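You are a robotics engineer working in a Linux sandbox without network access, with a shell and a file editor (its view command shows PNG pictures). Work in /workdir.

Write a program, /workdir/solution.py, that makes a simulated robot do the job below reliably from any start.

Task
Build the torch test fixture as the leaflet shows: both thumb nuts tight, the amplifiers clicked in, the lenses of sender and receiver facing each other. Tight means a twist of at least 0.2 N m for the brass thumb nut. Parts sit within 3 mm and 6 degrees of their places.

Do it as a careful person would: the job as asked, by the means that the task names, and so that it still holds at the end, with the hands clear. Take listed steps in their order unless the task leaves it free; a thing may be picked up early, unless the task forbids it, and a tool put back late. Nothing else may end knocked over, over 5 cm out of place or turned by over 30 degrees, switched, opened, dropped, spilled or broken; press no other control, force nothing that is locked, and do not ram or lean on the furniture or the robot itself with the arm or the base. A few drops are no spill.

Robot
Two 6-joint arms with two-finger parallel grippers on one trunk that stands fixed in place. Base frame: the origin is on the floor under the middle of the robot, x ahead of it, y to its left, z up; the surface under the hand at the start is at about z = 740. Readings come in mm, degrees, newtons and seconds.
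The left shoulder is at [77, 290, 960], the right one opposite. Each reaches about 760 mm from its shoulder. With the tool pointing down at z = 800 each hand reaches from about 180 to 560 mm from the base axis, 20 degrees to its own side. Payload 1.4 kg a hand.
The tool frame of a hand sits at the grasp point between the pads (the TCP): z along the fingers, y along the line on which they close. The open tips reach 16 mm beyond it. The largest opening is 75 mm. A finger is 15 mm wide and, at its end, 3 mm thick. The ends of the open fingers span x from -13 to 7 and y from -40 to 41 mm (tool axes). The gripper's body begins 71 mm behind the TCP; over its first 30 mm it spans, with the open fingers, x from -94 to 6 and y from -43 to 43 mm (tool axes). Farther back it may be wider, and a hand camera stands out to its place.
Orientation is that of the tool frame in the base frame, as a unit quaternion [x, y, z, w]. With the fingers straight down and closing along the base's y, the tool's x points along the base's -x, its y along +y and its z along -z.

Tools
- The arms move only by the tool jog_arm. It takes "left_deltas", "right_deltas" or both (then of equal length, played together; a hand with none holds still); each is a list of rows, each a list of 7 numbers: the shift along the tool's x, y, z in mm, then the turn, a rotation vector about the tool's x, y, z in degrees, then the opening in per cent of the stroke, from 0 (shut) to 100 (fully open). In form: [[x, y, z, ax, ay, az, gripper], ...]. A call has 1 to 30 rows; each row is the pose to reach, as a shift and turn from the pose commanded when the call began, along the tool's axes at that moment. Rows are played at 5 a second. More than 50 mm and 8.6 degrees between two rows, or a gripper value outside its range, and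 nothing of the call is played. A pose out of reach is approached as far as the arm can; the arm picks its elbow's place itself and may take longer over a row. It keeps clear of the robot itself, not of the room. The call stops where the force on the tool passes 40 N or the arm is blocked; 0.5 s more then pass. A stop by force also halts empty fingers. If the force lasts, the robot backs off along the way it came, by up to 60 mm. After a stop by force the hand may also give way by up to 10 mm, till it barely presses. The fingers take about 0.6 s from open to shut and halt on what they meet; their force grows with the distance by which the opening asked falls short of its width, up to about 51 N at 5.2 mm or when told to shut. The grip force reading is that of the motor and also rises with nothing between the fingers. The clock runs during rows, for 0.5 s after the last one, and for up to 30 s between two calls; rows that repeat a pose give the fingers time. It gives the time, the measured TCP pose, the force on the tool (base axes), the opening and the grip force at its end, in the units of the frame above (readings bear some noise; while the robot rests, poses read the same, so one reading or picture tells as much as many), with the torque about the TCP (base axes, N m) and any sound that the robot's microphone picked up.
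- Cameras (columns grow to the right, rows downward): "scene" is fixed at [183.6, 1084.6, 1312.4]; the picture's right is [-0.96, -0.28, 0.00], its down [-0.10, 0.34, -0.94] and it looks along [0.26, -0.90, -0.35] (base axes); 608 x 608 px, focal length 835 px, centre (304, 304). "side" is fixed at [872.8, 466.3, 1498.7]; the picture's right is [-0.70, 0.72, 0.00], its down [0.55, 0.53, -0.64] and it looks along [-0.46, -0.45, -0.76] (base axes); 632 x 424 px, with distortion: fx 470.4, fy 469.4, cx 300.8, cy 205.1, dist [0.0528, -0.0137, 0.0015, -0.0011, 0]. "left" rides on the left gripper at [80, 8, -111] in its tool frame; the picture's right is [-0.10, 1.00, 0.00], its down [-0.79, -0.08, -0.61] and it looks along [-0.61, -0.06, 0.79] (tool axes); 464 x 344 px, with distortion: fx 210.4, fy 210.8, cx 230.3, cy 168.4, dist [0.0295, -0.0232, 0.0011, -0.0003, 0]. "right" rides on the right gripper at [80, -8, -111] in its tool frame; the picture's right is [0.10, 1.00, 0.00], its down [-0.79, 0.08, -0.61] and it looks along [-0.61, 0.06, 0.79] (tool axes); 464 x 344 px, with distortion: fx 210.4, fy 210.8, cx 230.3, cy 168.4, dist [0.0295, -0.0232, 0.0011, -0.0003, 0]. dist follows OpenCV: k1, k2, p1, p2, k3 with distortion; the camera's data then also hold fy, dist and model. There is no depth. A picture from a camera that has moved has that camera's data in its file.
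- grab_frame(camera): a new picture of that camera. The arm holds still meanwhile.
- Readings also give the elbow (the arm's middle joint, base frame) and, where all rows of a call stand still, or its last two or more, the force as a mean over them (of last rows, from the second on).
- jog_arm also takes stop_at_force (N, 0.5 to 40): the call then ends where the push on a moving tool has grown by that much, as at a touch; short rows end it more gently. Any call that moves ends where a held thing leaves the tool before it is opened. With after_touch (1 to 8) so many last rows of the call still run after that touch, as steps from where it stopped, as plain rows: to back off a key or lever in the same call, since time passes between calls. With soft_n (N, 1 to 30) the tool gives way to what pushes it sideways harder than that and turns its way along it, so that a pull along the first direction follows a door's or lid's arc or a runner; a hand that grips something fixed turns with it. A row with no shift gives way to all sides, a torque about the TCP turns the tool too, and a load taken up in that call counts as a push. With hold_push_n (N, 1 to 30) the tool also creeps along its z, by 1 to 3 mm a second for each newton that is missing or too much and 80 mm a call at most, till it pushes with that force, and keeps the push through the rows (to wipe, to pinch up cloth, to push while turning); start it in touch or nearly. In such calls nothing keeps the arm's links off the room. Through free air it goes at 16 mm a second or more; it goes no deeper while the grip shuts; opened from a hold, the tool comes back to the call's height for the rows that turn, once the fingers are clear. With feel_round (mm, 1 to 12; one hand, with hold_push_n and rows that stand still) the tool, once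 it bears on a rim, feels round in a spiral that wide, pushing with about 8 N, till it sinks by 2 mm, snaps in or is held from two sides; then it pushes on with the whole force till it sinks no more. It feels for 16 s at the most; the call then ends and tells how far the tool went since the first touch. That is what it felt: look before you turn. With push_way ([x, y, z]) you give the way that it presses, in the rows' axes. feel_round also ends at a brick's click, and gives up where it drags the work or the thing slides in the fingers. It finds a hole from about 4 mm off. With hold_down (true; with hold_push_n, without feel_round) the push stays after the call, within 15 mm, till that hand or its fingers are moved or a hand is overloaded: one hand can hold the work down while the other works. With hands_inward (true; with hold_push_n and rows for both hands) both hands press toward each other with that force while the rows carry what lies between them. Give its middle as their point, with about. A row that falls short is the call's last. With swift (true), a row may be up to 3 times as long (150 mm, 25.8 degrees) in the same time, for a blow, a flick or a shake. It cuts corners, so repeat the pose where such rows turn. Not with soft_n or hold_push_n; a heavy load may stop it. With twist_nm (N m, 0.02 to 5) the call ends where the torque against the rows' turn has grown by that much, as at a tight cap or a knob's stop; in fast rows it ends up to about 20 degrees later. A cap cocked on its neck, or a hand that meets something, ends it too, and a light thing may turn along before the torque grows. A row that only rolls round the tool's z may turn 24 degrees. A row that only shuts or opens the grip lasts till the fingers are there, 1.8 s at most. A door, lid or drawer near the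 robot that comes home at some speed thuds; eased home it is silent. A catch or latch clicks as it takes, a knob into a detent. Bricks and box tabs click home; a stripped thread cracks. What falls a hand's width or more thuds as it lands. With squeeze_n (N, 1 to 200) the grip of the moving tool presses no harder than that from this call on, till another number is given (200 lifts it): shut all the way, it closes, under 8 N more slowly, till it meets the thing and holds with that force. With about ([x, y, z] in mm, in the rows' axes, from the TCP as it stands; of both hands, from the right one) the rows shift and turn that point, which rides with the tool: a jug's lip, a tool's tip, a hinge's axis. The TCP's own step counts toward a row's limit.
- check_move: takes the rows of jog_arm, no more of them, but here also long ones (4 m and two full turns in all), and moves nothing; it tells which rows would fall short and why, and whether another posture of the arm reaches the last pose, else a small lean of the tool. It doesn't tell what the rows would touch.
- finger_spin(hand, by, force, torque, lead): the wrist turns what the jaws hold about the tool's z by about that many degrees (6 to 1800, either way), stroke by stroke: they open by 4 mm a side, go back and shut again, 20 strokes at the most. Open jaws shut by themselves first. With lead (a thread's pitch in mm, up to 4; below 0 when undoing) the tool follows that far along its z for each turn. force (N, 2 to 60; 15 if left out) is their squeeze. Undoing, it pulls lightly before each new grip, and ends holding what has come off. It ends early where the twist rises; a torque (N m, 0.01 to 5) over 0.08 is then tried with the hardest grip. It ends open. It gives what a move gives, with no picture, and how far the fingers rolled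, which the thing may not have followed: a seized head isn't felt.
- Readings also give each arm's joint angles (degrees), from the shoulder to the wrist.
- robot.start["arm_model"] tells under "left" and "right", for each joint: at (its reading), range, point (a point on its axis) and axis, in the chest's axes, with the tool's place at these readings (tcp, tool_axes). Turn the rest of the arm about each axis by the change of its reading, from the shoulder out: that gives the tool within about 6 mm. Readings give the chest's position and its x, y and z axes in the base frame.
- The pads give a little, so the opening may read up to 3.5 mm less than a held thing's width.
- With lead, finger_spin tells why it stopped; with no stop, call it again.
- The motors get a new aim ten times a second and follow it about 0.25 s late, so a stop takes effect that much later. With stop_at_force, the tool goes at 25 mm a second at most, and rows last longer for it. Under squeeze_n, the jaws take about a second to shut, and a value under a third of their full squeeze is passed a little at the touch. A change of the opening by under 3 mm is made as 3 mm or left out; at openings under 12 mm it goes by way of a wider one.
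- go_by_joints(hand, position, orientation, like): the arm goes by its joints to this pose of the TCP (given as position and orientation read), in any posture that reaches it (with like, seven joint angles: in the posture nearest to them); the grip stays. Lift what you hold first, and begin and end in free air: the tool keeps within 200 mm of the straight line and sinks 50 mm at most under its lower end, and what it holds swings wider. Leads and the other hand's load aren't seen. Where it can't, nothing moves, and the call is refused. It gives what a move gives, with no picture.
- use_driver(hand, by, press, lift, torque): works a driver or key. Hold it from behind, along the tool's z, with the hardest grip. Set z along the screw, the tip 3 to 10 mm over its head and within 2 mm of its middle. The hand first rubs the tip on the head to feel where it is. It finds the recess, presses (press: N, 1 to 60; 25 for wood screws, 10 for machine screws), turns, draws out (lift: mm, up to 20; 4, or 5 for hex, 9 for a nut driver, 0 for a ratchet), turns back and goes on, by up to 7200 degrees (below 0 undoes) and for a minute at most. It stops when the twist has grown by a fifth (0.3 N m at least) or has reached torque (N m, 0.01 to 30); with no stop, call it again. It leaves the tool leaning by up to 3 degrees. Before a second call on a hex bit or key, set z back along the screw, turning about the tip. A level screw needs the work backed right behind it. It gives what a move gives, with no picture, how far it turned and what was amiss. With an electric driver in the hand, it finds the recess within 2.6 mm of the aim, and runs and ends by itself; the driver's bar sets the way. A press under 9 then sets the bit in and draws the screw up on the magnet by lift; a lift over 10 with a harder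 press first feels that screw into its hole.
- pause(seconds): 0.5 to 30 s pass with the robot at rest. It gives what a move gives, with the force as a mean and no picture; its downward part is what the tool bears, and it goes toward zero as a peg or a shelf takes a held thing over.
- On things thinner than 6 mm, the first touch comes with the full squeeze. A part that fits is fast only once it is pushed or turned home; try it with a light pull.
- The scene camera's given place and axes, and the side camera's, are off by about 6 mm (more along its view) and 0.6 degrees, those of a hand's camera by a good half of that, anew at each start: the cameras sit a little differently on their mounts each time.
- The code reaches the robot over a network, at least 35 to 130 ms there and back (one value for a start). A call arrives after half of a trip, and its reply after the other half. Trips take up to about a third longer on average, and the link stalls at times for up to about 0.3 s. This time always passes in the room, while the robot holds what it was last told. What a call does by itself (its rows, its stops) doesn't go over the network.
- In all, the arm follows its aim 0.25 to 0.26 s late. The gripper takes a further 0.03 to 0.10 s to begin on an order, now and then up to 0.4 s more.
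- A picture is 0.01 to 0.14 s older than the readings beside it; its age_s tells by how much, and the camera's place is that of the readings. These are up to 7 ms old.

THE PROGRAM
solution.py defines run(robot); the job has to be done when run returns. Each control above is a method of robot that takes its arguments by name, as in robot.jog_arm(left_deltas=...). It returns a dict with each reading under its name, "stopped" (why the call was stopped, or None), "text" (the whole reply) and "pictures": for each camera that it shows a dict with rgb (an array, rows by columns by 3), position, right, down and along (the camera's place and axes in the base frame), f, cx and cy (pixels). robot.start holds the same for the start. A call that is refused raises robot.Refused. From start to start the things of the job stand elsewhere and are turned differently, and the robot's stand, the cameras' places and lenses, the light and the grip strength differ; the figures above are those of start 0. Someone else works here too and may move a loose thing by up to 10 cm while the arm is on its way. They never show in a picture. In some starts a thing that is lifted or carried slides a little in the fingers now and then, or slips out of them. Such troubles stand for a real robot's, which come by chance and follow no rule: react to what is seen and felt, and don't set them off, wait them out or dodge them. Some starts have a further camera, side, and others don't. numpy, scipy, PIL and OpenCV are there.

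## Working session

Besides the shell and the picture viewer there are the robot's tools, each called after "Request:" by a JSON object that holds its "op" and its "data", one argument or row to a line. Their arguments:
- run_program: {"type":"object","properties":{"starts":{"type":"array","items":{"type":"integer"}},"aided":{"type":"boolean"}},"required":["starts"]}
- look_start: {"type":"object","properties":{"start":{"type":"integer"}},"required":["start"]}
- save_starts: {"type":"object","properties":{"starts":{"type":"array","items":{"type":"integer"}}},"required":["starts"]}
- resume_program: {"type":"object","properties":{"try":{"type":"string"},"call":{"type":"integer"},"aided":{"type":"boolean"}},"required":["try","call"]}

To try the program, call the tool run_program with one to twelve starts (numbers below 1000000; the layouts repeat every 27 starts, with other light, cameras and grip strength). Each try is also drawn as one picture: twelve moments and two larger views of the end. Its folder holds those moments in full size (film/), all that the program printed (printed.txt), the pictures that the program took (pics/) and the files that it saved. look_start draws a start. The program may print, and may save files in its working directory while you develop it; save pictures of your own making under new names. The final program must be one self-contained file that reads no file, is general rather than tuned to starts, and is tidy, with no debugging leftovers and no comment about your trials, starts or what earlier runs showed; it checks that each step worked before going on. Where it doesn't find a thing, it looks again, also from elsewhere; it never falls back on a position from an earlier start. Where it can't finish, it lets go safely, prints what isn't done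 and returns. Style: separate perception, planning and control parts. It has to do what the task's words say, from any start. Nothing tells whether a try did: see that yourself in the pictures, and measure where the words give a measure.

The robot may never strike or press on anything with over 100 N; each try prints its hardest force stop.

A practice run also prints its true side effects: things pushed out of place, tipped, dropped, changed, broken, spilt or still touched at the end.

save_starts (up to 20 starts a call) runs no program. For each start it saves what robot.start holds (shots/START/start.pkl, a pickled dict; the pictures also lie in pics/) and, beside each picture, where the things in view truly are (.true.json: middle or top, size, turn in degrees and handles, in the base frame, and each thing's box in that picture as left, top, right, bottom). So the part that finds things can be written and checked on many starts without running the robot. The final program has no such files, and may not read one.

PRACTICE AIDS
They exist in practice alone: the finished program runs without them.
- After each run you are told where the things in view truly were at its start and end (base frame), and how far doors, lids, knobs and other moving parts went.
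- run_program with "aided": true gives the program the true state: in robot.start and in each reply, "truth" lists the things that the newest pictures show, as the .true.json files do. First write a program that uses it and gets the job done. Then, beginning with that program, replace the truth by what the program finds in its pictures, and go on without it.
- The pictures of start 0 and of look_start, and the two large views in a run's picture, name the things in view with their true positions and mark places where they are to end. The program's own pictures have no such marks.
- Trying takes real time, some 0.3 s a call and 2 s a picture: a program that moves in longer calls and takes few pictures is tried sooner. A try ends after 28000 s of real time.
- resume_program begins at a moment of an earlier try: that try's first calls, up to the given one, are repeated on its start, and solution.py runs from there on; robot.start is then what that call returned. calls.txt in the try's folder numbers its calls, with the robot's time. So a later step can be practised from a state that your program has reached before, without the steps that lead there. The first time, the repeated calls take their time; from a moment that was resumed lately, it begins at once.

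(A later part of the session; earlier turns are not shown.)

View /workdir/v/amp.png

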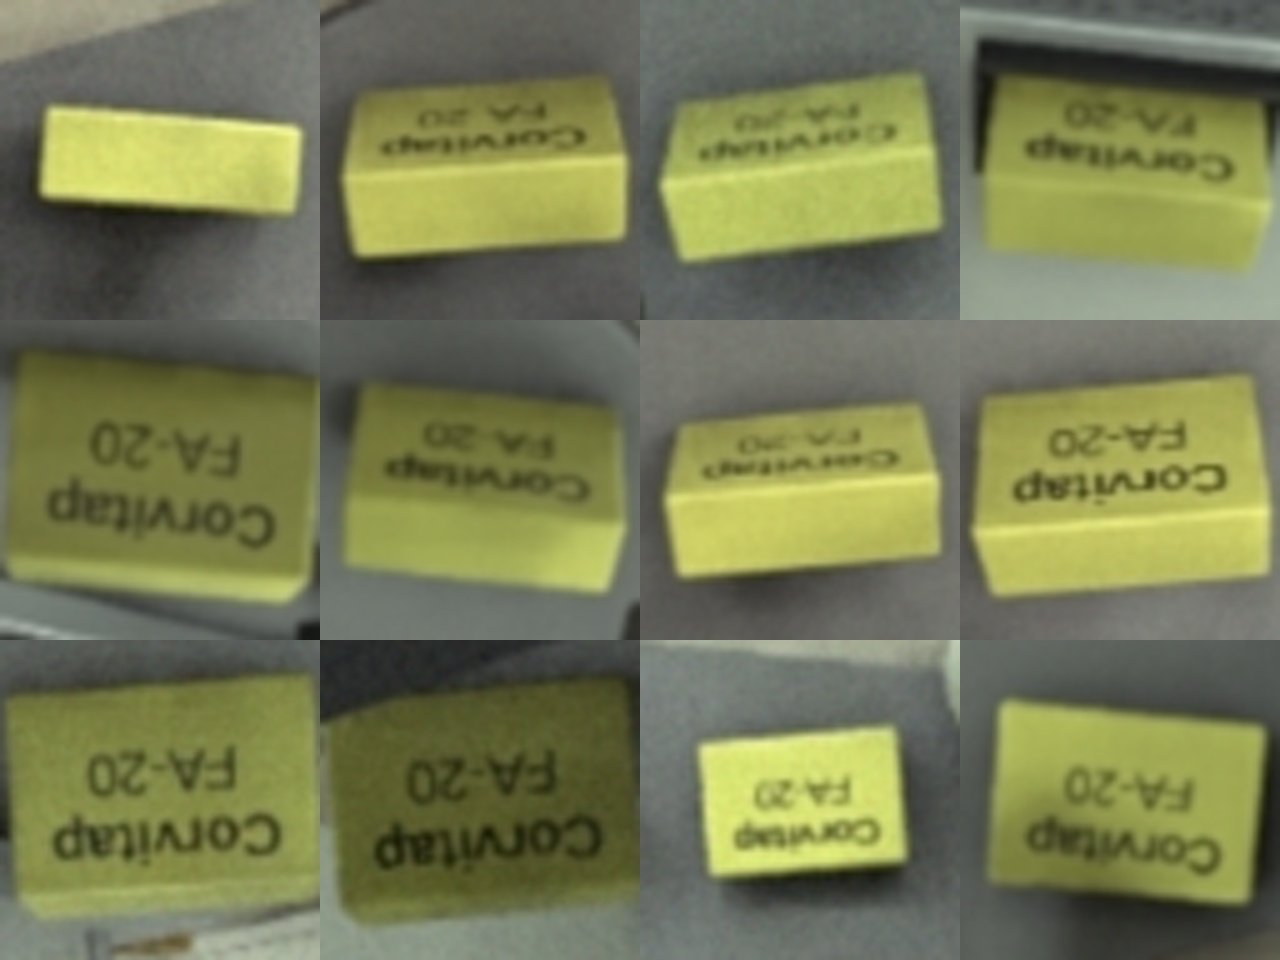

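View /workdir/v/ends2.png

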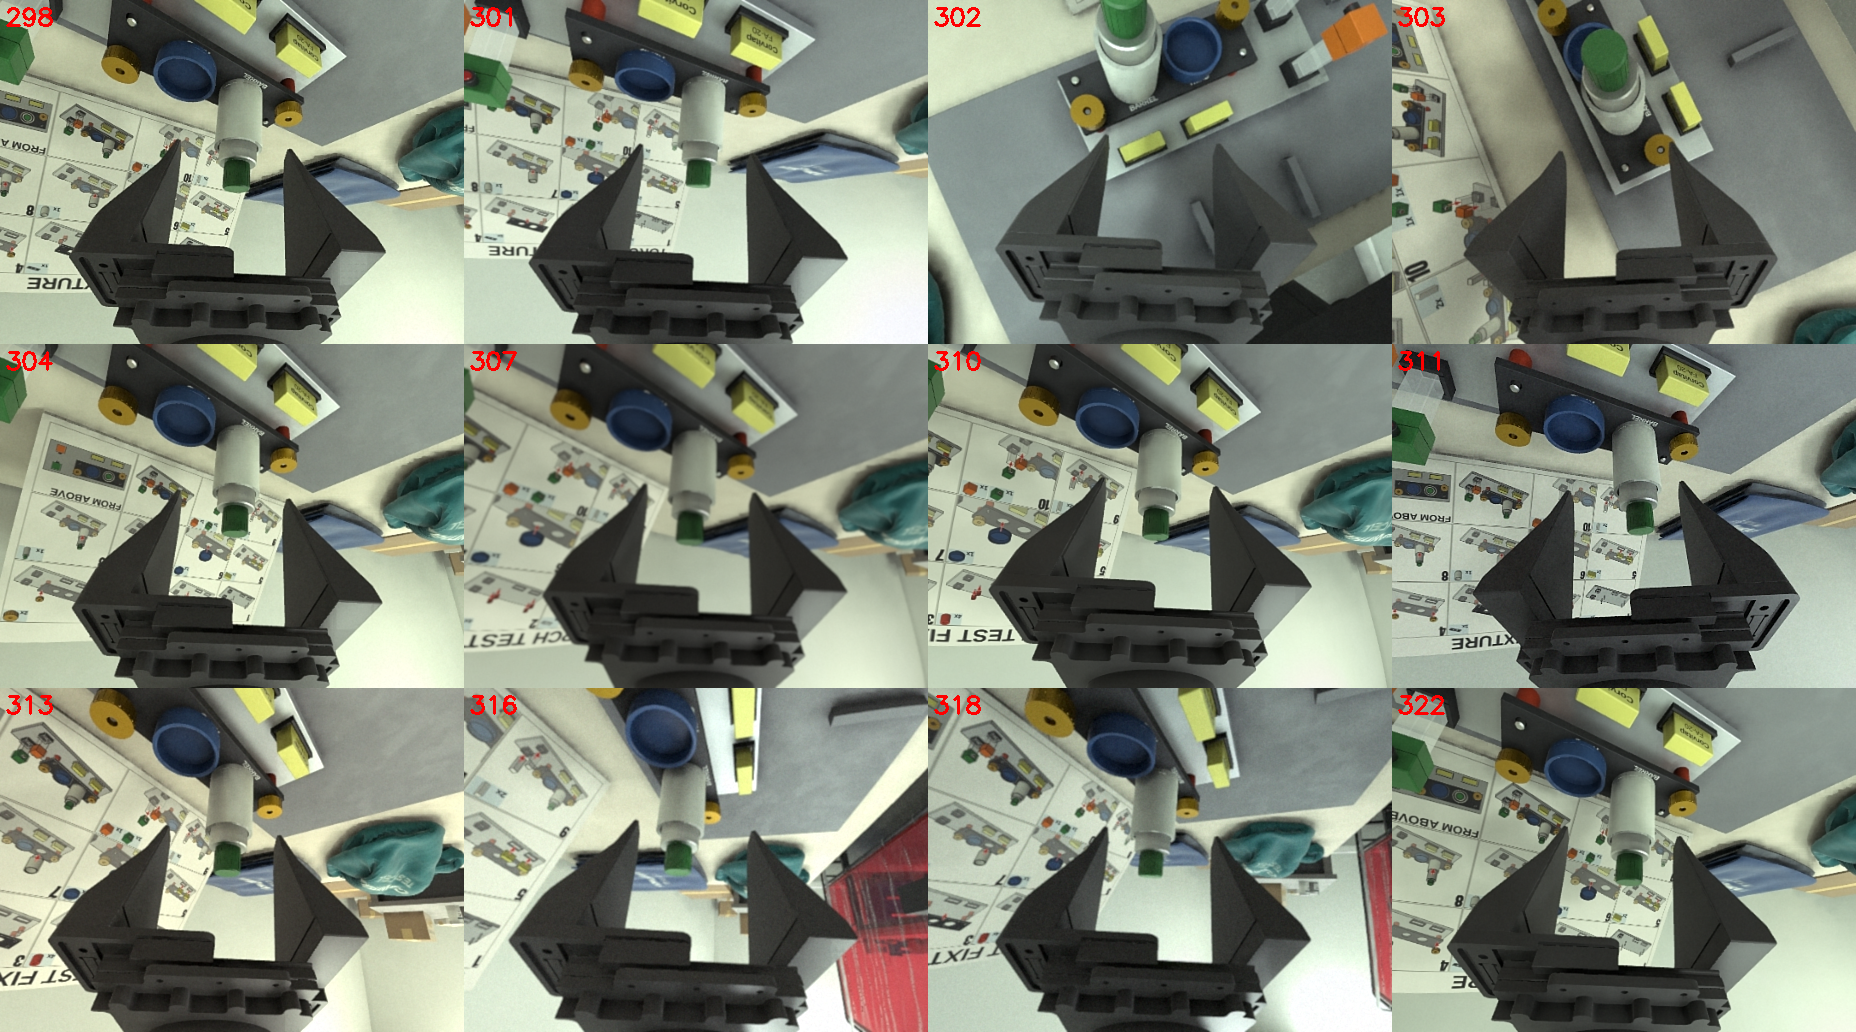

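```bash
cd /workdir && sed -n 1,440p solution.py
```

```text
"""Builds the torch test fixture with two arms."""
import collections
import contextlib
import copy
import functools
import itertools
from dataclasses import dataclass, field, replace

import cv2
import numpy as np
from scipy.spatial.transform import Rotation



# ----------------------------------------------------------------------------
# Geometry: poses, solids and rays (mm and degrees)
# ----------------------------------------------------------------------------
EX, EY, EZ = np.eye(3)


def unit(v):
    v = np.asarray(v, float)
    return v / np.maximum(np.linalg.norm(v, axis=-1, keepdims=True), 1e-12)


def turn(vector):
    """Rotation matrices of rotation vectors."""
    return Rotation.from_rotvec(np.array(vector, float), degrees=True).as_matrix()


def turn_vector(rotation):
    return Rotation.from_matrix(rotation).as_rotvec(degrees=True)


def about(axis, angle):
    """Rotation matrices about a coordinate axis (0, 1 or 2)."""
    angle = np.radians(angle)
    i, j = (axis + 1) % 3, (axis + 2) % 3
    r = np.zeros(np.shape(angle) + (3, 3))
    r[..., axis, axis] = 1
    r[..., i, i] = r[..., j, j] = np.cos(angle)
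    r[..., j, i] = np.sin(angle)
    r[..., i, j] = -np.sin(angle)
    return r


def pose(position=(0, 0, 0), rotation=np.eye(3)):
    position, rotation = np.asarray(position, float), np.asarray(rotation, float)
    t = np.zeros(np.broadcast_shapes(position.shape[:-1], rotation.shape[:-2]) + (4, 4))
    t[..., :3, :3], t[..., :3, 3], t[..., 3, 3] = rotation, position, 1
    return t


def inverse(t):
    back = np.swapaxes(t[..., :3, :3], -1, -2)
    return pose(-(back @ t[..., :3, 3:])[..., 0], back)


def apply(t, points):
    return np.asarray(points, float) @ np.swapaxes(t[..., :3, :3], -1, -2) + (
        t[:3, 3] if t.ndim == 2 else t[..., None, :3, 3])


def shifted(t, shift):
    return pose(t[..., :3, 3] + shift, t[..., :3, :3])


def nudged(t, twist):
    """A pose shifted by twist[:3] and turned about its own origin by twist[3:], in outer axes."""
    twist = np.asarray(twist, float)
    return pose(t[..., :3, 3] + twist[..., :3], turn(twist[..., 3:]) @ t[..., :3, :3])


def twist_between(a, b):
    rotation = b[..., :3, :3] @ np.swapaxes(a[..., :3, :3], -1, -2)
    return np.concatenate([b[..., :3, 3] - a[..., :3, 3], turn_vector(rotation)], -1)


def carry_over(offset):
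    """Takes a twist about one point to the same twist about a point that lies offset from it."""
    matrix = np.eye(6)
    matrix[:3, 3:] = np.radians(np.cross(np.eye(3), offset)).T
    return matrix


def doubt_of(shift, rotation, axes=np.eye(3)):
    """The covariance of a twist, from its deviations along and about the given axes."""
    both = np.kron(np.eye(2), axes) * np.r_[np.ones(3) * shift, np.ones(3) * rotation]
    return both @ both.T


def angle_between(a, b):
    return np.degrees(np.arccos(np.clip(np.sum(unit(a) * unit(b), -1), -1, 1)))


def swing(a, b):
    """The smallest rotation that takes direction a to direction b."""
    axis = np.cross(a, b)
    if np.linalg.norm(axis) < 1e-9:
        axis = np.cross(a, EX if abs(a[0]) < 0.9 else EY)
    return turn(unit(axis) * angle_between(a, b))


class Shape:
    """A union of boxes and cylinders, each of one material."""

    FIELDS = ("round", "axes", "centre", "half", "material")

    def __init__(self, *arrays):
        self.round, self.axes, self.centre, self.half, self.material = arrays

    def __len__(self):
        return len(self.round)

    def __add__(self, other):
        return Shape(*(np.concatenate([getattr(self, f), getattr(other, f)]) for f in self.FIELDS))

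    def __getitem__(self, which):
        return Shape(*(getattr(self, f)[which] for f in self.FIELDS))

    def at(self, t):
        return Shape(self.round, t[:3, :3] @ self.axes, apply(t, self.centre), self.half, self.material)

    def grown(self, margin):
        return Shape(self.round, self.axes, self.centre, self.half + margin, self.material)

    def cast(self, origin, rays):
        """Distance to, and index of, the first solid on each unit ray (inf and -1 for none)."""
        offset = self.centre - origin
        miss = np.sum(offset ** 2, 1) - (rays @ offset.T) ** 2
        ray, solid = np.nonzero(miss < np.sum(self.half ** 2, 1))
        o = -np.einsum("mi,mij->mj", offset, self.axes)[solid]
        d = np.einsum("ni,nij->nj", rays[ray], self.axes[solid])
        d[np.abs(d) < 1e-9] = 1e-9
        half = self.half[solid]
        near, far = (-np.sign(d) * half - o) / d, (np.sign(d) * half - o) / d
        a = d[:, 0] ** 2 + d[:, 1] ** 2
        b = (o[:, 0] * d[:, 0] + o[:, 1] * d[:, 1]) / a
        square = b ** 2 - (o[:, 0] ** 2 + o[:, 1] ** 2 - half[:, 0] ** 2) / a
        root, curved = np.sqrt(np.abs(square)), self.round[solid]
        enter = np.where(curved, np.maximum(-b - root, near[:, 2]), near.max(1))
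        leave = np.where(curved, np.minimum(-b + root, far[:, 2]), far.min(1))
        hits = np.flatnonzero((enter < leave) & (enter > 0) & (~curved | (square > 0)))
        hits = hits[np.argsort(-enter[hits])]
        depth, index = np.full(len(rays), np.inf), np.full(len(rays), -1)
        depth[ray[hits]], index[ray[hits]] = enter[hits], solid[hits]
        return depth, index

    def distance(self, points, limit=60.0):
        """Signed distance from each point to the shape, up to a limit."""
        flat = np.ascontiguousarray(points.reshape(-1, 3).T, np.float32)
        best = np.full(flat.shape[1], limit, np.float32)
        reach = np.einsum("nij,nj->ni", np.abs(self.axes), self.half) + limit
        low, high = np.float32(self.centre - reach), np.float32(self.centre + reach)
        for i in np.flatnonzero(np.all((low < flat.max(1, initial=-1e9)) & (high > flat.min(1, initial=1e9)), 1)):
            near = np.flatnonzero(np.all((flat > low[i, :, None]) & (flat < high[i, :, None]), 0))
            out = np.abs(self.axes[i].T @ (flat[:, near] - self.centre[i, :, None]))
            if self.round[i]:
                out[0], out[1] = np.sqrt(out[0] ** 2 + out[1] ** 2), -1e3
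            out -= self.half[i, :, None]
            gap = np.sqrt(np.sum(np.maximum(out, 0) ** 2, 0)) + np.minimum(out.max(0), 0)
            best[near] = np.minimum(best[near], gap)
        return best.reshape(points.shape[:-1])

    def lowest(self):
        upward = np.abs(self.axes[:, 2]) * self.half
        drop = np.where(self.round, np.hypot(upward[:, 0], upward[:, 1]) + upward[:, 2], upward.sum(1))
        return np.min(self.centre[:, 2] - drop)

    def skin(self, rings=3):
        """Points on rings round each solid."""
        angle = np.radians(np.arange(0, 360, 45))
        circle = np.c_[np.cos(angle), np.sin(angle)]
        points = []
        for curved, axes, centre, half in zip(self.round, self.axes, self.centre, self.half):
            grid = np.array(list(itertools.product(*(np.linspace(-1, 1, 3 + int(h / 16) // 2 * 2) for h in half[:2]))))
            ring = circle if curved else grid[np.abs(grid).max(1) == 1]
            local = [np.c_[ring, np.full(len(ring), z)] for z in np.linspace(-1, 1, rings)]
            points.append(np.concatenate(local) * half @ axes.T + centre)
        return np.concatenate(points)

    def outline(self, eye, spacing, creases=False):
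        """Points, tangents and solid indices along all that could be an edge when seen from eye.

        The spacing is an angle in radians; creases are the edges between two faces that both show."""
        points, tangents, owners, is_edge = [], [], [], np.logical_or if creases else np.logical_xor
        for i, (curved, axes, centre, half) in enumerate(zip(self.round, self.axes, self.centre, self.half)):
            local_eye = (eye - centre) @ axes
            step = spacing * max(np.linalg.norm(local_eye), 100.0)
            p, t = (rim_lines if curved else box_lines)(half, local_eye, step, is_edge)
            points.append(p @ axes.T + centre)
            tangents.append(t @ axes.T)
            owners.append(np.full(len(p), i))
        return np.concatenate(points), np.concatenate(tangents), np.concatenate(owners)


def spread(half_length, step):
    count = int(2 * half_length / step + 0.4)
    return (np.arange(count) - (count - 1) / 2) * (2 * half_length / (count + 0.6))


def box_lines(half, eye, step, is_edge):
    points, tangents = [np.zeros((0, 3))], [np.zeros((0, 3))]
    for axis in range(3):
        i, j = (axis + 1) % 3, (axis + 2) % 3
        along = spread(half[axis], step)
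        for a, b in ((1, 1), (1, -1), (-1, 1), (-1, -1)):
            if is_edge(a * eye[i] > half[i], b * eye[j] > half[j]):
                p = np.empty((len(along), 3))
                p[:, axis], p[:, i], p[:, j] = along, a * half[i], b * half[j]
                points.append(p)
                tangents.append(np.tile(np.eye(3)[axis], (len(p), 1)))
    return np.concatenate(points), np.concatenate(tangents)


def rim_lines(half, eye, step, is_edge):
    radius, height = half[0], half[2]
    angle = np.linspace(0, 2 * np.pi, max(int(2 * np.pi * radius / step), 6), endpoint=False)
    out = np.c_[np.cos(angle), np.sin(angle), 0 * angle]
    facing = out @ eye > radius
    points, tangents = [], []
    for end in (1, -1):
        rim = out[is_edge(facing, end * eye[2] > height)]
        points.append(rim * radius + EZ * end * height)
        tangents.append(np.c_[-rim[:, 1], rim[:, 0], rim[:, 2]])
    away = np.hypot(eye[0], eye[1])
    for side in (1, -1) if away > radius * 1.05 else ():
        a = np.arctan2(eye[1], eye[0]) + side * np.arccos(radius / away)
        along = spread(height, step)
        points.append(np.outer(along, EZ) + [radius * np.cos(a), radius * np.sin(a), 0])
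        tangents.append(np.tile(EZ, (len(along), 1)))
    return np.concatenate(points), np.concatenate(tangents)


def solid(curved, centre, half, material, axes=np.eye(3)):
    return Shape(np.array([curved]), np.array([axes], float), np.array([centre], float),
                 np.array([half], float), np.array([MATERIAL[material]]))


def box(x, y, length, width, low, high, material):
    return solid(False, (x, y, (low + high) / 2), (length / 2, width / 2, (high - low) / 2), material)


def cylinder(x, y, diameter, low, high, material):
    return solid(True, (x, y, (low + high) / 2), (diameter / 2, diameter / 2, (high - low) / 2), material)


def frame(x, y, length, width, wall, low, high, material):
    """Four walls round an opening of the given length and width."""
    return union([box(x + s * (length + wall) / 2, y, wall, width + 2 * wall, low, high, material) for s in (1, -1)]
                 + [box(x, y + s * (width + wall) / 2, length + 2 * wall, wall, low, high, material) for s in (1, -1)])


def union(shapes):
    return functools.reduce(Shape.__add__, shapes)


# ----------------------------------------------------------------------------
# The things of the job, in the fixture's frame: origin under the middle of the base, x away from the robot
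# ----------------------------------------------------------------------------
COLOURS = dict(room=(0, 0, 0), table=(190, 190, 165), mat=(105, 105, 110), cradle=(105, 105, 110),
               base=(155, 160, 160), black=(45, 45, 45), plate=(60, 60, 60), hole=(20, 20, 20), steel=(170, 170, 170),
               red=(180, 55, 45), brass=(150, 115, 30), orange=(215, 115, 45), green=(60, 135, 70),
               yellow=(200, 200, 85), blue=(45, 70, 125), white=(215, 215, 210), glass=(165, 170, 180),
               bore=(100, 100, 100), paper=(215, 215, 205), cloth=(0, 0, 0))
MATERIAL = {name: i for i, name in enumerate(COLOURS)}
VIVID = ("red", "brass", "orange", "green", "yellow", "blue")


def expected_step(inner, outer):
    """The colour step at an edge between two materials: weights for a signed step, or one for a step of any sign."""
    step = np.subtract(COLOURS[inner], COLOURS[outer], dtype=float)
    if inner == outer or {inner, outer} & {"cloth"}:
        return np.zeros(4)
    if inner == "bore":
        return np.array([-0.58, -0.58, -0.58, 0])
    if inner in VIVID or outer in VIVID:
        return np.r_[unit(step - step.mean()) * 1.2, 0]
    if inner == "glass":
        return np.r_[[-1.2, -0.6, 1.8] if outer == "table" else [0.5, 0.5, 0.5], 0]
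    if {inner, outer} & {"steel", "white"}:
        return np.array([0, 0, 0, 0.58])
    return np.r_[unit(step) * 0.58 * (np.linalg.norm(step) > 20 and outer != "room"), 0]


CONTRAST = np.array([[expected_step(inner, outer) for outer in COLOURS] for inner in COLOURS])
TABLE_TOP, MAT_TOP, BASE_TOP = 740.0, 748.0, 762.0
SOCKETS = ((-32.8, -100.3), (33.3, -100.3))
SLOTS = ((-41.8, 15.0), (-41.8, 85.0))
SHORT_STUDS, LONG_STUDS = ((-1.0, -35.0), (33.0, 115.0)), ((-1.0, 115.0), (33.0, -35.0))
SOCKET_TOP, SLOT_TOP, SHORT_STUD_TOP, LONG_STUD_TOP = 776.1, 768.0, 793.0, 805.0
TABLE = box(150, 105, 800, 1590, 700, TABLE_TOP, "table")
WALL = box(0, -740, 1600, 100, 700, 1600, "room")
CLOTHS = union([box(x, y, length, width, TABLE_TOP, top, "cloth") for x, y, length, width, top in (
    (230, 465, 300, 240, 752), (240, 480, 260, 220, 786), (-75, 465, 220, 250, 750), (-85, 485, 170, 230, 810),
    (-15, -475, 110, 250, 746), (-15, -505, 350, 210, 760), (-15, -520, 350, 190, 815))])
ROBOT_STAND = union([box(60, 0, 200, 860, 795, 855, "room"), cylinder(0, 0, 32, 855, 1600, "room")]  # in the base frame
                    + [cylinder(60, y, width, 855, top, "room") for y in (-300, 300)
                       for width, top in ((130, 880), (84, 1005))])
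LEAFLET_WIDTH, LEAFLET_HEIGHT, LEAFLET_LEAN = 420.0, 300.0, 31.0
MAT = box(-60, 0, 279.8, 579.8, TABLE_TOP, MAT_TOP, "mat")
CRADLES = union([box(39, y, 25, 25, MAT_TOP, 755, "cradle") for y in (-253, -199)]
                + [box(-150, y, 74, 10, MAT_TOP, 760, "cradle") for y in (-55, 55)])
BASE = union(
    [box(0, 0, 111.9, 269.9, MAT_TOP, BASE_TOP - 0.1, "cradle"), box(0, 0, 112, 270, BASE_TOP - 0.1, BASE_TOP, "base")]
    + [frame(x, y, 19, 19, 4, BASE_TOP, SOCKET_TOP, "black") for x, y in SOCKETS]
    + [frame(x, y, 15, 41, 3, BASE_TOP, SLOT_TOP, "black") for x, y in SLOTS])
STUDS = union([cylinder(x, y, 6, BASE_TOP, SHORT_STUD_TOP, "steel") for x, y in SHORT_STUDS]
              + [cylinder(x, y, 6, BASE_TOP, LONG_STUD_TOP, "steel") for x, y in LONG_STUDS])
PLATE_ON_CRADLES = pose((-150, 0, 764))

PAD_CENTRE = np.array([-1.0, 0.0, 7.0])
PAD_DEPTHS, LAST_RESORT = {2.0: 0.0, 7.0: 0.04, 10.0: 0.12, 12.5: 0.3}, 1.0


def pinches(axes, width, centres, penalty=0.0, angles=range(0, 360, 5), depths=PAD_DEPTHS):
    """Rows of (tool pose, width, penalty) for closing along an axis of a part, with the fingers from all sides."""
    rows = []
    for axis, (centre, off_centre), angle, depth in itertools.product(axes, centres.items(), angles, depths):
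        down = -EZ if abs(axis[2]) < 0.5 else EX
        rotation = np.c_[np.cross(axis, down), axis, down] @ about(1, angle)
        rows.append((pose(centre - rotation @ (-1, 0, depth), rotation), width, penalty + off_centre + depths[depth]))
    return rows


def heights(*levels):
    """Points on a part's axis to pinch at, the first being the best."""
    return {(0, 0, z): 0.06 * i for i, z in enumerate(levels)}


def flips(level):
    """The poses that put a part end for end: about its middle, and about that of its thickest stretch."""
    return pose([(0, 0, 0), (0, 0, 2 * level)], about(1, 180))


def turns(count, end_for_end=False):
    """The poses that leave a part looking the same."""
    spun = pose(rotation=about(2, np.arange(count) * 360 / count))
    return np.concatenate([spun, spun @ pose(rotation=about(1, 180))]) if end_for_end else spun


class Kind:
    """A sort of part, about its middle and with z up as built in.

    Symmetries are the turns that change nothing, look-alikes those that change little, downs the ways it can rest."""

    def __init__(self, name, colour, weight, shape, symmetries, look_alikes, downs, grasps):
        self.name, self.colour, self.weight, self.shape = name, colour, weight, shape
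        self.symmetries, self.is_round = symmetries, len(symmetries) >= 24
        self.look_alikes = look_alikes[np.trace(look_alikes, axis1=1, axis2=2) < 3.9]
        self.rests = [swing(np.array(down, float), -EZ) for down in downs]
        self.grasps, self.widths, self.penalties = map(np.array, zip(*grasps))
        self.bottom, self.skin = shape.lowest(), shape.skin()
        self.radius = np.linalg.norm(self.skin, axis=1).max()
        self.patch = shape.centre[shape.material == MATERIAL[colour]][0]

    def offset(self, a, b):
        """The shift from one pose to another, and the turn in degrees that symmetry leaves between them."""
        if self.is_round:
            angle = angle_between(a[:3, 2], (b @ self.symmetries)[:, :3, 2])
        else:
            angle = np.linalg.norm(twist_between(a, b @ self.symmetries)[:, 3:], axis=1)
        return b[:3, 3] - a[:3, 3], angle.min()


def sensor(name, colour):
    lens, on_lens = solid(True, (15.3, 0, 6.3), (4.3, 4.3, 3), "black", about(1, 90)), (0.93, 0, -0.36)
    shape = box(0, 0, 24.6, 24.6, -13, 13, colour) + lens + box(0, 0, 19, 19, -13.02, -12, "bore")
    return Kind(name, colour, 0.15, shape, turns(1), pose(rotation=Rotation.create_group("O").as_matrix()),
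                (-EZ, EZ, -EX, EY, -EY, on_lens), pinches((EY, -EY), 24.6, heights(2))
                + pinches((EZ, -EZ), 26, heights(0), 0.2) + pinches((EX, -EX), 30.6, {(3, 0, 6): 0}, 0.4))


def end_to_end(length):
    """Pinches along a round or square part's axis, which serve to fetch it out of a tight corner."""
    return pinches((EZ, -EZ), length, heights(0), LAST_RESORT, range(0, 90, 5))


BUFFER = Kind("buffer", "red", 0.05, cylinder(0, 0, 16, -10, 10, "red") + cylinder(0, 0, 7, -10.02, 10.02, "hole"),
              turns(24, True), turns(1), (-EZ, EX), pinches([EY], 16, heights(2, 5, -1)) + end_to_end(20))
PLATE = Kind("nest plate", "plate", 1.3, union(
    [box(0, 0, 56, 176, -4, 4, "plate")]
    + [cylinder(0, y, diameter, 3, 4.02, "hole") for y, diameter in ((28, 34.6), (-28, 28.6))]
    + [cylinder(x, y, 7.1, 3, 4.02, "hole") for x in (-17, 17) for y in (-75, 75)]), turns(1), turns(2), [-EZ],
    pinches((EX, -EX), 56, {(0, y, 0): abs(y) / 100 for y in (0, 15, -15, 30, -30)}, 0, range(-45, 46, 5),
            {4.0: 0, 8.0: 0.05})
    + pinches((EY, -EY), 24.4, {(0, -1.5, 0): 0}, LAST_RESORT, range(-40, 41, 5), {9.0: 0}))
NUT = Kind("brass thumb nut", "brass", 0.55, cylinder(0, 0, 26, -3, 9, "brass") + cylinder(0, 0, 16, -9, -3, "brass")
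           + cylinder(0, 0, 6, -9.02, 9.02, "hole"), turns(24), flips(3), (-EZ, EZ, EX),
           pinches([EY], 26, heights(3.5, 0.5)) + end_to_end(18))
AMPLIFIER = Kind("fibre amplifier", "yellow", 0.2, box(0, 0, 14, 40, -13.5, 13.5, "yellow"), turns(2), turns(1, True),
                 (-EZ, EZ, EX), pinches([EY], 40, heights(4, 0)) + pinches([EX], 14, heights(5), 0.1)
                 + pinches((EZ, -EZ), 27, heights(0), LAST_RESORT))
NEST = Kind("head nest", "blue", 0.3, cylinder(0, 0, 50, -3, 14, "blue") + cylinder(0, 0, 27.5, -14, -3, "blue"),
            turns(24), flips(5.5), (-EZ, EZ, EX), pinches([EY], 50, heights(6)))
HOLDER = Kind("barrel holder", "white", 0.5, cylinder(0, 0, 42, -24, 36, "white")
              + cylinder(0, 0, 33.4, -36, -24, "white") + cylinder(0, 0, 34, -19, 36.02, "bore"),
              turns(24), flips(6), (-EZ, EZ, EX), pinches([EY], 42, heights(8, 22, -6))
              + pinches([EY], 42, heights(-16, 30), LAST_RESORT) + pinches([EY], 33.4, heights(-32), LAST_RESORT))
GAUGE = Kind("setting gauge", "green", 1.8, cylinder(0, 0, 32.8, -46, 24, "steel")
             + cylinder(0, 0, 22.4, 24, 46, "green"), turns(24), turns(1), (-EZ, EX),
             pinches([EY], 22.4, heights(38.5), 0.1, range(-65, 66, 5), {7.0: 0, 10.0: 0.1})
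             + pinches([EY], 32.8, heights(-5, 12)))
POST = Kind("acrylic post", "glass", 0.25, box(0, 0, 17.8, 17.8, -33, 33, "glass"), turns(4, True), turns(1), (-EZ, EX),
            pinches([EY], 17.8, heights(10, 22, 0)) + end_to_end(66))
SENDER, RECEIVER = SENSORS = sensor("beam sender", "orange"), sensor("beam receiver", "green")
STOCK = {PLATE: 1, NEST: 1, SENDER: 1, RECEIVER: 1, AMPLIFIER: 2, NUT: 2, BUFFER: 4, GAUGE: 1, HOLDER: 1, POST: 2}


@dataclass(eq=False)
class Seat:
    """A place of the leaflet: travel is the way from first touch to home, host the seat of the part it rests in.

    The hand should lean no more than steepest there, and a part that goes farther aside than stray has missed."""
    kind: Kind
    centre: tuple
    travel: float
    host: object = None
    yaw: float = 0.0
    steepest: float = 60.0
    stray: float = 7.0

    @property
    def pose(self):
        return pose(self.centre, about(2, self.yaw))


def leaflet_steps():
    buffers = [Seat(BUFFER, (x, y, 772), top - BASE_TOP) for top, studs in
               ((SHORT_STUD_TOP, SHORT_STUDS), (LONG_STUD_TOP, LONG_STUDS)) for x, y in studs]
    plate = Seat(PLATE, (16, 40, 786), 23)
    holder = Seat(HOLDER, (16, 68, 814), 12, plate)
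    posts = [Seat(POST, (x, y, 795), 14) for x, y in SOCKETS]
    return (buffers + [plate] + [Seat(NUT, (x, y, 799), 15) for x, y in LONG_STUDS]
            + [Seat(AMPLIFIER, (x, y, 775.5), 6, steepest=38) for x, y in SLOTS]
            + [Seat(NEST, (16, 12, 792.5), 11.5, plate), holder, Seat(GAUGE, (16, 68, 841), 55, holder, stray=16)]
            + posts[::-1]
            + [Seat(RECEIVER, (*SOCKETS[1], 828), 13, posts[1], 180), Seat(SENDER, (*SOCKETS[0], 828), 13, posts[0])])
```

```bash
cd /workdir && cat runs/037_start316/printed.txt; awk '{print $4}' runs/037_start316/calls.txt | sort | uniq -c; head -30 runs/037_start316/calls.txt; ls runs/037_start316/pics | grep -c png; cat runs/037_start316/pics/1261_right.json | head -c 900; cat dev/log1.py | head -80
```

```text
Trying again: stopped in row 3 (right hand): the force on the tool passed its limit at 40 N (the readings are from after the stop); the commanded pose is now the measured one
The fixture is built.
     12 go_by_joints
    296 grab_frame
    737 jog_arm
    184 pause
1 0.8 s go_by_joints
2 3.5 s jog_arm
3 4.3 s go_by_joints
4 7.0 s jog_arm
5 7.1 s grab_frame
6 12.7 s grab_frame
7 12.8 s grab_frame
8 17.7 s jog_arm
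9 18.7 s pause
10 18.9 s grab_frame
11 22.9 s jog_arm
12 24.0 s pause
13 24.0 s grab_frame
14 28.0 s jog_arm
15 29.1 s pause
16 29.1 s grab_frame
17 32.3 s jog_arm
18 33.4 s pause
19 33.4 s grab_frame
20 39.5 s jog_arm
21 40.5 s pause
22 40.6 s grab_frame
23 43.6 s jog_arm
24 44.6 s pause
25 44.7 s grab_frame
26 49.0 s jog_arm
27 50.1 s pause
28 51.1 s pause
29 51.2 s grab_frame
30 54.0 s jog_arm
300
{"position": [522.4, -185.0, 937.0], "right": [-0.9751, 0.2123, -0.0639], "down": [0.013, 0.3426, 0.9394], "along": [0.2213, 0.9152, -0.3368], "f": 210.4, "cx": 230.3, "cy": 168.4, "fy": 210.8, "dist": [0.0295, -0.0232, 0.0011, -0.0003, 0], "model": "radial", "age_s": 0.04}import pickle,time,traceback
np.set_printoptions(precision=1,suppress=True,linewidth=250)
LOG=open('log.txt','w',buffering=1)
MAXTROUBLE,MAXT,SEATS,SKIP_AFTER,CASES=8,3000,None,None,True
class G: w0=time.time(); inrobot=0; inpic=0; npic=0; troubles=0; t=0; calls=0; truth=[]; F=None; job=None; pics=0; keep=[]
def fmt(a):
    if isinstance(a,(float,np.floating)): return f'{a:.2f}'.rstrip('0').rstrip('.')
    if isinstance(a,np.ndarray): return '['+' '.join(f'{x:.1f}' if abs(x)<99 else f'{x:.0f}' for x in a.ravel())+']'
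    if isinstance(a,(list,tuple)): return '('+' '.join(map(fmt,a))+')'
    return str(a)
def log(*a): print(*map(fmt,a),file=LOG)
def clocks(): return f'| wall {time.time()-G.w0:.0f} cpu {time.process_time():.0f} rob {G.inrobot:.0f} pic {G.inpic:.0f}/{G.npic}'
def nm(k): return k.name.split()[-1][:4]
def tr(kind,place):
    T=[t for t in G.truth if t['name']==kind.name]
    if not T or G.F is None or place is None: return ''
    c=apply(place,(3*('beam' in kind.name),0,0)); t=min(T,key=lambda t:np.linalg.norm(np.array(t['centre'])-G.F-c))
    return 'TRUE'+fmt(np.array(t['centre'])-G.F-c)+f" t{t['tilt']}/{angle_between(place[:3,2],EZ):.0f} y{t['yaw']:.0f}"
class Spy:
    def __init__(s,r):
        s.r=r; s.start=r.start; s.Refused=r.Refused; G.truth=r.start.get('truth') or []
        pl=[t for t in G.truth if t['name']=='nest plate']
        if pl and G.F is None: G.F=np.array([pl[0]['centre'][0]+150,pl[0]['centre'][1],0])
    def __getattr__(s,n):
        def f(**k):
            G.calls+=1; w=time.time(); r=getattr(s.r,n)(**k); w=time.time()-w; G.inrobot+=w*(n!='grab_frame'); G.inpic+=w*(n=='grab_frame'); G.npic+=n=='grab_frame'; G.t=r.get('time_s',G.t); G.last=r
            if r.get('truth'): G.truth=r['truth']+[t for t in G.truth if t['name'] not in {u['name'] for u in r['truth']}]
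            if r.get('heard'): log('   heard',r['heard'],G.t)
            if 'out of reach' in r.get('text',''): log('   SHORT',[l for l in r['text'].split('\n') if 'out of reach' in l][0][:200],G.t)
            if r.get('stopped'): log('   STOP',r['stopped'][:150],G.t,'call',G.calls)
            return r
        return f
def wrap(cls,name,after=None,before=None):
    holder=cls if isinstance(cls,dict) else cls.__dict__; raw=holder[name]; static=isinstance(raw,staticmethod); f=raw.__func__ if static else raw
    def g(*a,**k):
        pre=before(*a,**k) if before else None
        r=f(*a,**k)
        if after:
            try: after(r,pre,*a,**k)
            except Exception: log('LOGERR',name,traceback.format_exc()[-300:])
        return r
    if isinstance(cls,dict): cls[name]=g
    else: setattr(cls,name,staticmethod(g) if static else g)
def vdump(v): return dict(png=cv2.imencode('.png',v.raw)[1],free=cv2.imencode('.png',v.free)[1],**{k:getattr(v,k) for k in('focal','middle','lens','pose','given','doubt','camera','located','balance','height','width','posture')})
def bdump(B): return dict(base=B.base,obstacles=[[getattr(o,f) for f in Shape.FIELDS] for o in B.obstacles],parts=[(p.kind.name,p.pose,p.lost,bool(p.seat)) for p in B.parts])
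def case(tag,views,**extra):
    G.pics+=1
    if CASES or tag=='survey': pickle.dump(dict(views=[vdump(v) for v in views],bench=bdump(G.job.bench),truth=G.truth,F=G.F,t=G.t,arms=[dict(q=a.q,cal=dict(a.calibration.__dict__,records=[]),opening=a.opening) for a in G.job.arms],**extra),open(f'case_{G.pics:03d}_{tag}.pkl','wb'))
    return G.pics
def stock(r,pre,W):
    for a in W.arms: log(a.hand,'mount',(a.calibration.camera_in_tool-a.calibration.first_mount)[:3,3],'off',a.calibration.values[:6])
    for p in W.bench.parts: log(' ',nm(p.kind),'LOST' if p.lost else (p.position,p.belief,min(p.lead,99),tr(p.kind,p.pose)))
    log('SET UP',G.t,list(W.eyes.fixed),clocks())
wrap(Workplace,'set_up',stock)
wrap(Eyes,'calibrate',lambda r,pre,E,arm,V:log('calibrate',arm.hand,r,''.join(str(int(v.located)) for v in V),G.t))
wrap(globals(),'find_leaflet',lambda r,pre,V:log('leaflet',r.centre[0],'case',case('survey',V)))
wrap(Workplace,'find',lambda r,pre,W,p,*a:log(' FIND',nm(p.kind),r,p.position if r else '',G.t),lambda W,p,*a:log(' find..',nm(p.kind)))
def sighted(r,pre,E,p,V):
    n=case('sight_'+nm(p.kind),V,index=E.bench.parts.index(p),result=r and r.fit.pose)
    if r is None: return log('  sight none')
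    s,a=p.kind.offset(p.pose,r.fit.pose); log(f'  sight#{n}',nm(p.kind),''.join(v.camera[0].upper() if v.located else v.camera[0] for v in V),'b',r.belief,'sh',r.fit.share,'lead',round(min(r.lead,99)),'moved',s,round(a),tr(p.kind,r.fit.pose))
wrap(Eyes,'sight',sighted)
def held(r,pre,E,arm,V):
    n=case('held_'+nm(arm.held.kind),V,index=E.bench.parts.index(arm.held),in_hand=arm.in_hand,mount=arm.calibration.camera_in_tool,result=r)
    log(f'  held#{n}',int(V[0].located),'unseen' if r is None else twist_between(arm.in_hand,r),tr(arm.held.kind,arm.tool@(arm.in_hand if r is None else r)))
wrap(Eyes,'sight_held',held)
wrap(Bench,'move_base',lambda r,pre,B,b:log('  BASE',twist_between(pose(),b)))
wrap(Job,'work_on',None,lambda J,s:log('==',nm(s.kind),np.array(s.centre[:2]),'t',round(G.t),'call',G.calls,clocks()))
wrap(Job,'move_aside',None,lambda J,p:log(' ASIDE',nm(p.kind),p.position))
wrap(Job,'inspect',None,lambda J:log('== inspect t',round(G.t)))
wrap(Job,'recover',None,lambda J:log(' recover',G.t))
wrap(Hands,'hover_over',lambda r,pre,H,p,s:log(' pick',r.arm.hand,p.position,'cost',r.cost,'tilt',round(tilt_of(r.tool)),'w',r.width,'skew'*bool(r.skew),r.skew or ''))
wrap(Hands,'close_in',lambda r,pre,arm,tool:log('  at grasp',arm.error(tool,PAD_CENTRE)[:3]@tool[:3,:3],arm.error(tool)[3:],'n',G.calls-pre),lambda *a:G.calls)
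wrap(Hands,'pick',lambda r,pre,*a:log('  holding',r.opening,G.last.get(r.hand+'_finger_force')))
wrap(Hands,'carry',lambda r,pre,H,arm,home,h:log(' carried',r,'to',home[:3,3],'tilt',round(tilt_of(arm.tool)),'over',arm.held.position[2]-home[2,3]-h))
def trimmed(r,pre,arm,target,point=np.zeros(3),**k): G.trim=(arm.error(target,point),G.calls-pre)
wrap(Arm,'trim',trimmed,lambda *a,**k:G.calls)
wrap(Hands,'peck',lambda r,pre,H,arm,seat,entry,mouth:log('  peck',int(r),'trim',G.trim[0][[0,1,5]],G.trim[1],'down',G.down,'end',arm.error(entry,mouth),'sag',arm.sag[3:],'c',G.calls))
wrap(Arm,'work_down',None,lambda arm,way,f,pt,*a:setattr(G,'down',apply(arm.tool,pt)[2]))
wrap(Hands,'sink',lambda r,pre,arm,seat,entry,mouth:log('  sink',int(r),arm.error(entry,mouth),'of',seat.travel,'n',G.calls-pre),lambda *a:G.calls)
```

```bash
cd /workdir && cat src/h_control.py
```

```text
# ----------------------------------------------------------------------------
# Control: moving a soft arm with sticky joints
# ----------------------------------------------------------------------------
ROW_TIME, JOINT_LAG = 0.2, np.array([0.04, 0.04, 0.04, 0.25, 0.25, 0.25])
DROOP = np.array([0, 0.15, 0.25, 0, 0, 0])
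SHAKE = np.array([1.9, 1.9, -1.7, -1.7, 1.45, 1.45, -1.25, -1.25, 1.1, 1.1, 0])
FULL_OPENING, FULL_SQUEEZE = 75.0, 200


class Trouble(Exception):
    """A step did not work out; the message says how."""


class Stopped(Trouble):
    """A move was cut short or refused by the robot."""


class Arm:
    """One arm: its readings, its motors' aim, and what its gripper holds."""

    def __init__(self, robot, hand):
        self.robot, self.hand, self.partner = robot, hand, None
        self.q, self.heading = read_joints(hand, robot.start), np.zeros(6)
        self.aim, self.grip, self.heard = None, FULL_OPENING, ""
        self.held, self.in_hand, self.load, self.sag = None, None, 0.0, np.zeros(6)
        self.mishaps = []
        mount = inverse(shifted(tool_at(self.q), foot(hand))) @ View(robot.start["pictures"][hand]).given
        self.calibration = Calibration(pose(foot(hand)), mount)
        self.read(robot.start)

    @property
    def tool(self):
        return self.calibration.tool(self.q, self.heading)

    def wariness(self, postures):
        """A cost for postures near those in which something has gone wrong."""
        return sum(1.5 * np.exp(-np.sum((postures - q) ** 2, -1) / 18 ** 2) for q in self.mishaps)

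    def read(self, reply):
        q = read_joints(self.hand, reply)
        self.heading = np.where(np.abs(q - self.q) > 0.25, np.sign(q - self.q), self.heading)
        self.q, self.opening, self.moment = q, reply[self.hand + "_opening"], np.array(reply[self.hand + "_moment"])
        self.angles, self.heard = reply[self.hand + "_joint angles"], self.heard + str(reply.get("heard") or "")
        if self.held:
            self.held.pose = self.tool @ self.in_hand

    def send(self, control, **arguments):
        """Calls one of the robot's controls. After a stop, the aims of both arms are unknown."""
        try:
            reply = getattr(self.robot, control)(**arguments)
        except self.robot.Refused as refusal:
            raise Stopped(f"refused: {refusal}") from None
        self.read(reply)
        self.partner.read(reply)
        if reply["stopped"] or "out of reach" in reply["text"]:
            self.aim = self.partner.aim = None
            raise Stopped(reply["stopped"] or "a move fell short")

    def take_aim(self, rise=0.0):
        """Sets the motors' aim to a known posture, where the arm stands or a little above, and clear of the robot."""
        for _ in range(5):
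            q = np.clip(joints_for(shifted(tool_at(self.q), rise * EZ)), JOINT_LOW + 1, JOINT_HIGH - 1)
            tool = shifted(tool_at(q), foot(self.hand))
            with contextlib.suppress(Stopped):
                if body_room(self.hand, np.array([self.q, q]), self.opening).min() > BODY_ROOM:
                    self.send("go_by_joints", hand=self.hand, position=tool[:3, 3].tolist(), like=self.angles,
                              orientation=Rotation.from_matrix(tool[:3, :3]).as_quat().tolist())
                    self.aim = q
                    return
            with contextlib.suppress(Stopped):
                self.edge_away()
        raise Stopped("the arm cannot get going again")

    def edge_away(self):
        """Takes the hand a short step up, or away from the robot's own body if that is near."""
        tool = tool_at(self.q)
        shifts = 10 * about(2, [0, 0, 0, 0, 60, -60]) @ about(1, [0, 30, 60, 90, 80, 80]) @ EZ
        shift = shifts[np.argmax(body_room(self.hand, joints_for(shifted(tool, shifts)), self.opening))]
        self.jog(pose([shift @ tool[:3, :3]] * 2), np.full(2, self.grip))

    def jog(self, moves, grips, **options):
        rows = np.c_[moves[:, :3, 3], turn_vector(moves[:, :3, :3]), np.clip(grips / FULL_OPENING, 0, 1) * 100]
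        self.grip = grips[-1]
        self.send("jog_arm", **{self.hand + "_deltas": rows.tolist()}, **options)

    def play(self, aims, grips=None, **options):
        """Plays one aim a row, with more rows where a step would be too long."""
        if self.aim is None:
            self.take_aim()
        aims = np.r_[[self.aim], np.clip(aims, JOINT_LOW - 0.5, JOINT_HIGH + 0.5)]
        tools = tool_at(aims)
        steps = twist_between(tools[:-1], tools[1:])
        cuts = 1 + np.maximum(np.linalg.norm(steps[:, :3], axis=1) // 46, np.linalg.norm(steps[:, 3:], axis=1) // 8.2)
        grips = np.repeat(np.broadcast_to(self.grip if grips is None else grips, len(steps)), cuts.astype(int))
        aims = np.concatenate([np.linspace(a, b, int(n) + 1)[1:] for a, b, n in zip(aims, aims[1:], cuts)])
        for chunk in np.array_split(np.arange(len(aims)), (len(aims) + 29) // 30):
            self.jog(inverse(tool_at(self.aim)) @ tool_at(aims[chunk]), grips[chunk], **options)
            self.aim = aims[chunk[-1]]

    def set_grip(self, opening, squeeze=FULL_SQUEEZE):
        self.jog(np.array([pose(), pose()]), np.array([opening, opening], float), squeeze_n=squeeze)

    def bearing(self, q, force, point):
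        """What to add to the aim at a posture for a point of the tool to press down with a force."""
        slopes = self.calibration.jacobian(q, apply(self.calibration.tool(q, 0), point))
        return -force * np.degrees(slopes[2]) / 1000 / STIFFNESS

    def support(self, q):
        """What to add to the aim at a posture for the arm to stay there with its load."""
        return self.sag - DROOP + (self.bearing(q, -self.load, self.in_hand[:3, 3]) if self.load else 0)

    def follow(self, way, grips=None, extra=0.0, **options):
        """Leads the joints along a way, one posture a row, far enough ahead to overcome their friction and lag.

        The lead is cut short where it would point into the robot's own stand."""
        steps = np.diff(np.r_[[self.q], way], axis=0)
        plain = way + np.array([self.support(q) for q in way]) + extra
        friction = np.clip(steps / 0.01, -1, 1) * drag(way)
        leads = np.r_[friction + steps * JOINT_LAG / ROW_TIME, friction[-1:], np.zeros((1, 6))]
        choices = np.r_[plain, plain[-1:], plain[-1:]] + np.multiply.outer([1, 0.5, 0.25, 0], leads)
        room = np.array([body_room(self.hand, aims, max(self.opening, *grips or [0])) for aims in choices])
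        aims = choices[np.argmax(np.minimum(room, BODY_ROOM), 0), np.arange(len(leads))]
        self.play(aims, None if grips is None else np.where(np.arange(len(aims)) < len(way) / 2, *grips), **options)

    def glide(self, corners, speed=32.0, grip=None):
        """Moves through corner postures, changing the grip half way; speed is in mm a row, and less near the robot."""
        corners = np.r_[[self.q], corners]
        ways = [eased(a, b, min(speed, max(body_room(self.hand, eased(a, b, 12), self.opening).min() * 1.1, 10)))
                for a, b in zip(corners, corners[1:]) if np.abs(b - a).max() > 0.01]
        self.mishaps.append(corners[-1])
        self.follow(np.concatenate(ways or [corners[-1:]]), None if grip is None else (self.grip, grip))
        if np.abs(self.q - corners[-1]).max() > 3.5:
            self.settle()
        if np.abs(self.q - corners[-1]).max() > 3.5:
            self.aim = None
            self.follow(eased(self.q, corners[-1], 6))
        if np.abs(self.q - corners[-1]).max() > 5:
            self.aim = None
            raise Stopped("the arm did not arrive")
        self.mishaps.pop()

    def settle(self):
        """Waits until the joints have stopped creeping."""
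        for _ in range(4):
            q = self.q
            self.send("pause", seconds=0.5)
            if np.abs(self.q - q).max() < 0.15:
                break

    def posture_for(self, target, point=np.zeros(3), free=ALL_JOINTS, weights=(1, 1, 1, 1, 1, 1), start=None):
        """The posture that brings the tool, above all a point of it, nearest to a target by some of the joints."""
        q, weights = np.clip(self.q if start is None else start, JOINT_LOW, JOINT_HIGH), np.array(weights, float)
        for _ in range(8):
            heading = np.where(np.abs(q - self.q) > 0.25, np.sign(q - self.q), self.heading)
            now = self.calibration.tool(q, heading) @ pose(point)
            slopes = self.calibration.jacobian(q, now[:3, 3]) * weights[:, None] * free
            step = np.linalg.solve(slopes.T @ slopes + 1e-4 * np.eye(6),
                                   slopes.T @ (twist_between(now, target @ pose(point)) * weights))
            q = q + step / max(1, np.abs(step).max() / 12)
            free, q = free & (q >= JOINT_LOW) & (q <= JOINT_HIGH), np.clip(q, JOINT_LOW, JOINT_HIGH)
            if np.abs(step).max() < 0.02:
                break
        return q

    def error(self, target, point=np.zeros(3)):
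        return twist_between(self.tool @ pose(point), target @ pose(point))

    def reach(self, target, point=np.zeros(3), speed=8.0):
        """Goes a short way to a target. The elbow, which sticks and slips most, stays put unless it is needed."""
        q = self.posture_for(target, point, LIGHT_JOINTS, (1, 1, 1, 0.2, 0.2, 0.5))
        miss = twist_between(self.calibration.tool(q, self.heading) @ pose(point), target @ pose(point))
        self.glide([q if np.linalg.norm(miss) < 2.2 else self.posture_for(target, point)], speed)

    def rise(self, height, point=np.zeros(3), speed=5.0):
        """Raises or lowers a point of the tool by the shoulder alone."""
        self.glide([self.posture_for(shifted(self.tool, height * EZ), point, SHOULDER, (0, 0, 1, 0, 0, 0))], speed)

    def trim(self, target, point=np.zeros(3), tolerance=0.6, span=0.0, tries=3):
        """Brings a point of the tool, and a span either side of it, over its target by shaking the wrist into place."""
        for _ in range(tries):
            error = self.error(target, point)
            if np.hypot(np.linalg.norm(error[:2]), span * np.radians(error[5])) < tolerance:
                break
            q = self.posture_for(target, point, WRIST_JOINTS, (1, 1, 0.02, 0.05, 0.05, 0.3 + span / 57))
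            aims = q + self.support(q) + np.outer(SHAKE, drag(q) * WRIST_JOINTS * np.where(q > self.q, 1, -1))
            if body_room(self.hand, aims, self.opening).min() < BODY_ROOM:
                break
            self.play(aims)
            short = np.clip(q - self.q, -1, 1) * WRIST_JOINTS
            self.sag += 0.8 * (short - np.clip(short, -0.15, 0.15)) * bool(self.held)

    def line(self, shift, point, step):
        """Postures that carry a point of the tool along a straight line."""
        start, way, length = self.tool, [self.q], np.linalg.norm(shift)
        free, weights = LIGHT_JOINTS if length < 15 else ALL_JOINTS, (1, 1, 1, 0.15, 0.15, 0.3)
        for share in np.linspace(0, 1, int(length / step) + 2)[1:]:
            way.append(self.posture_for(shifted(start, share * shift), point, free, weights, way[-1]))
        return np.array(way[1:])

    def circle(self, tool, centre, angles):
        """Postures that swing a tool pose round the upright through a centre."""
        return self.calibration.joints(pose(centre, about(2, angles)) @ shifted(tool, -centre), 0)

    def work_down(self, way, force, point, sway, twirl=0.7):
        """Follows a way while pressing down and circling the wrist, which eases a part into its fit."""
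        rows, change = np.arange(len(way)), way[-1] - self.q
        circle = np.c_[np.zeros((len(way), 3)), np.cos(rows * np.pi / 2), np.sin(rows * np.pi / 2),
                       twirl * np.cos(rows * np.pi / 3)] * np.reshape(sway, (-1, 1))
        heading = np.where(SHOULDER, 1, np.sign(change) * (np.abs(change) > 0.3) * ~WRIST_JOINTS)
        aims = (way + self.support(way[-1]) + drag(way) * heading
                + np.outer(np.minimum((rows + 1) / 2, 1) * force, self.bearing(way[-1], 1, point)))
        self.play(np.r_[aims + circle, aims[-1:]])

    def relax(self):
        """Takes all push and lift off what the hand touches."""
        self.play([self.q - DROOP])

    def let_go(self, opening):
        self.held, self.load, self.sag = None, 0.0, np.zeros(6)
        if self.aim is None:
            self.set_grip(opening)
        else:
            self.play(np.tile(self.q - DROOP, (4, 1)), np.repeat([self.grip, opening], 2))
```

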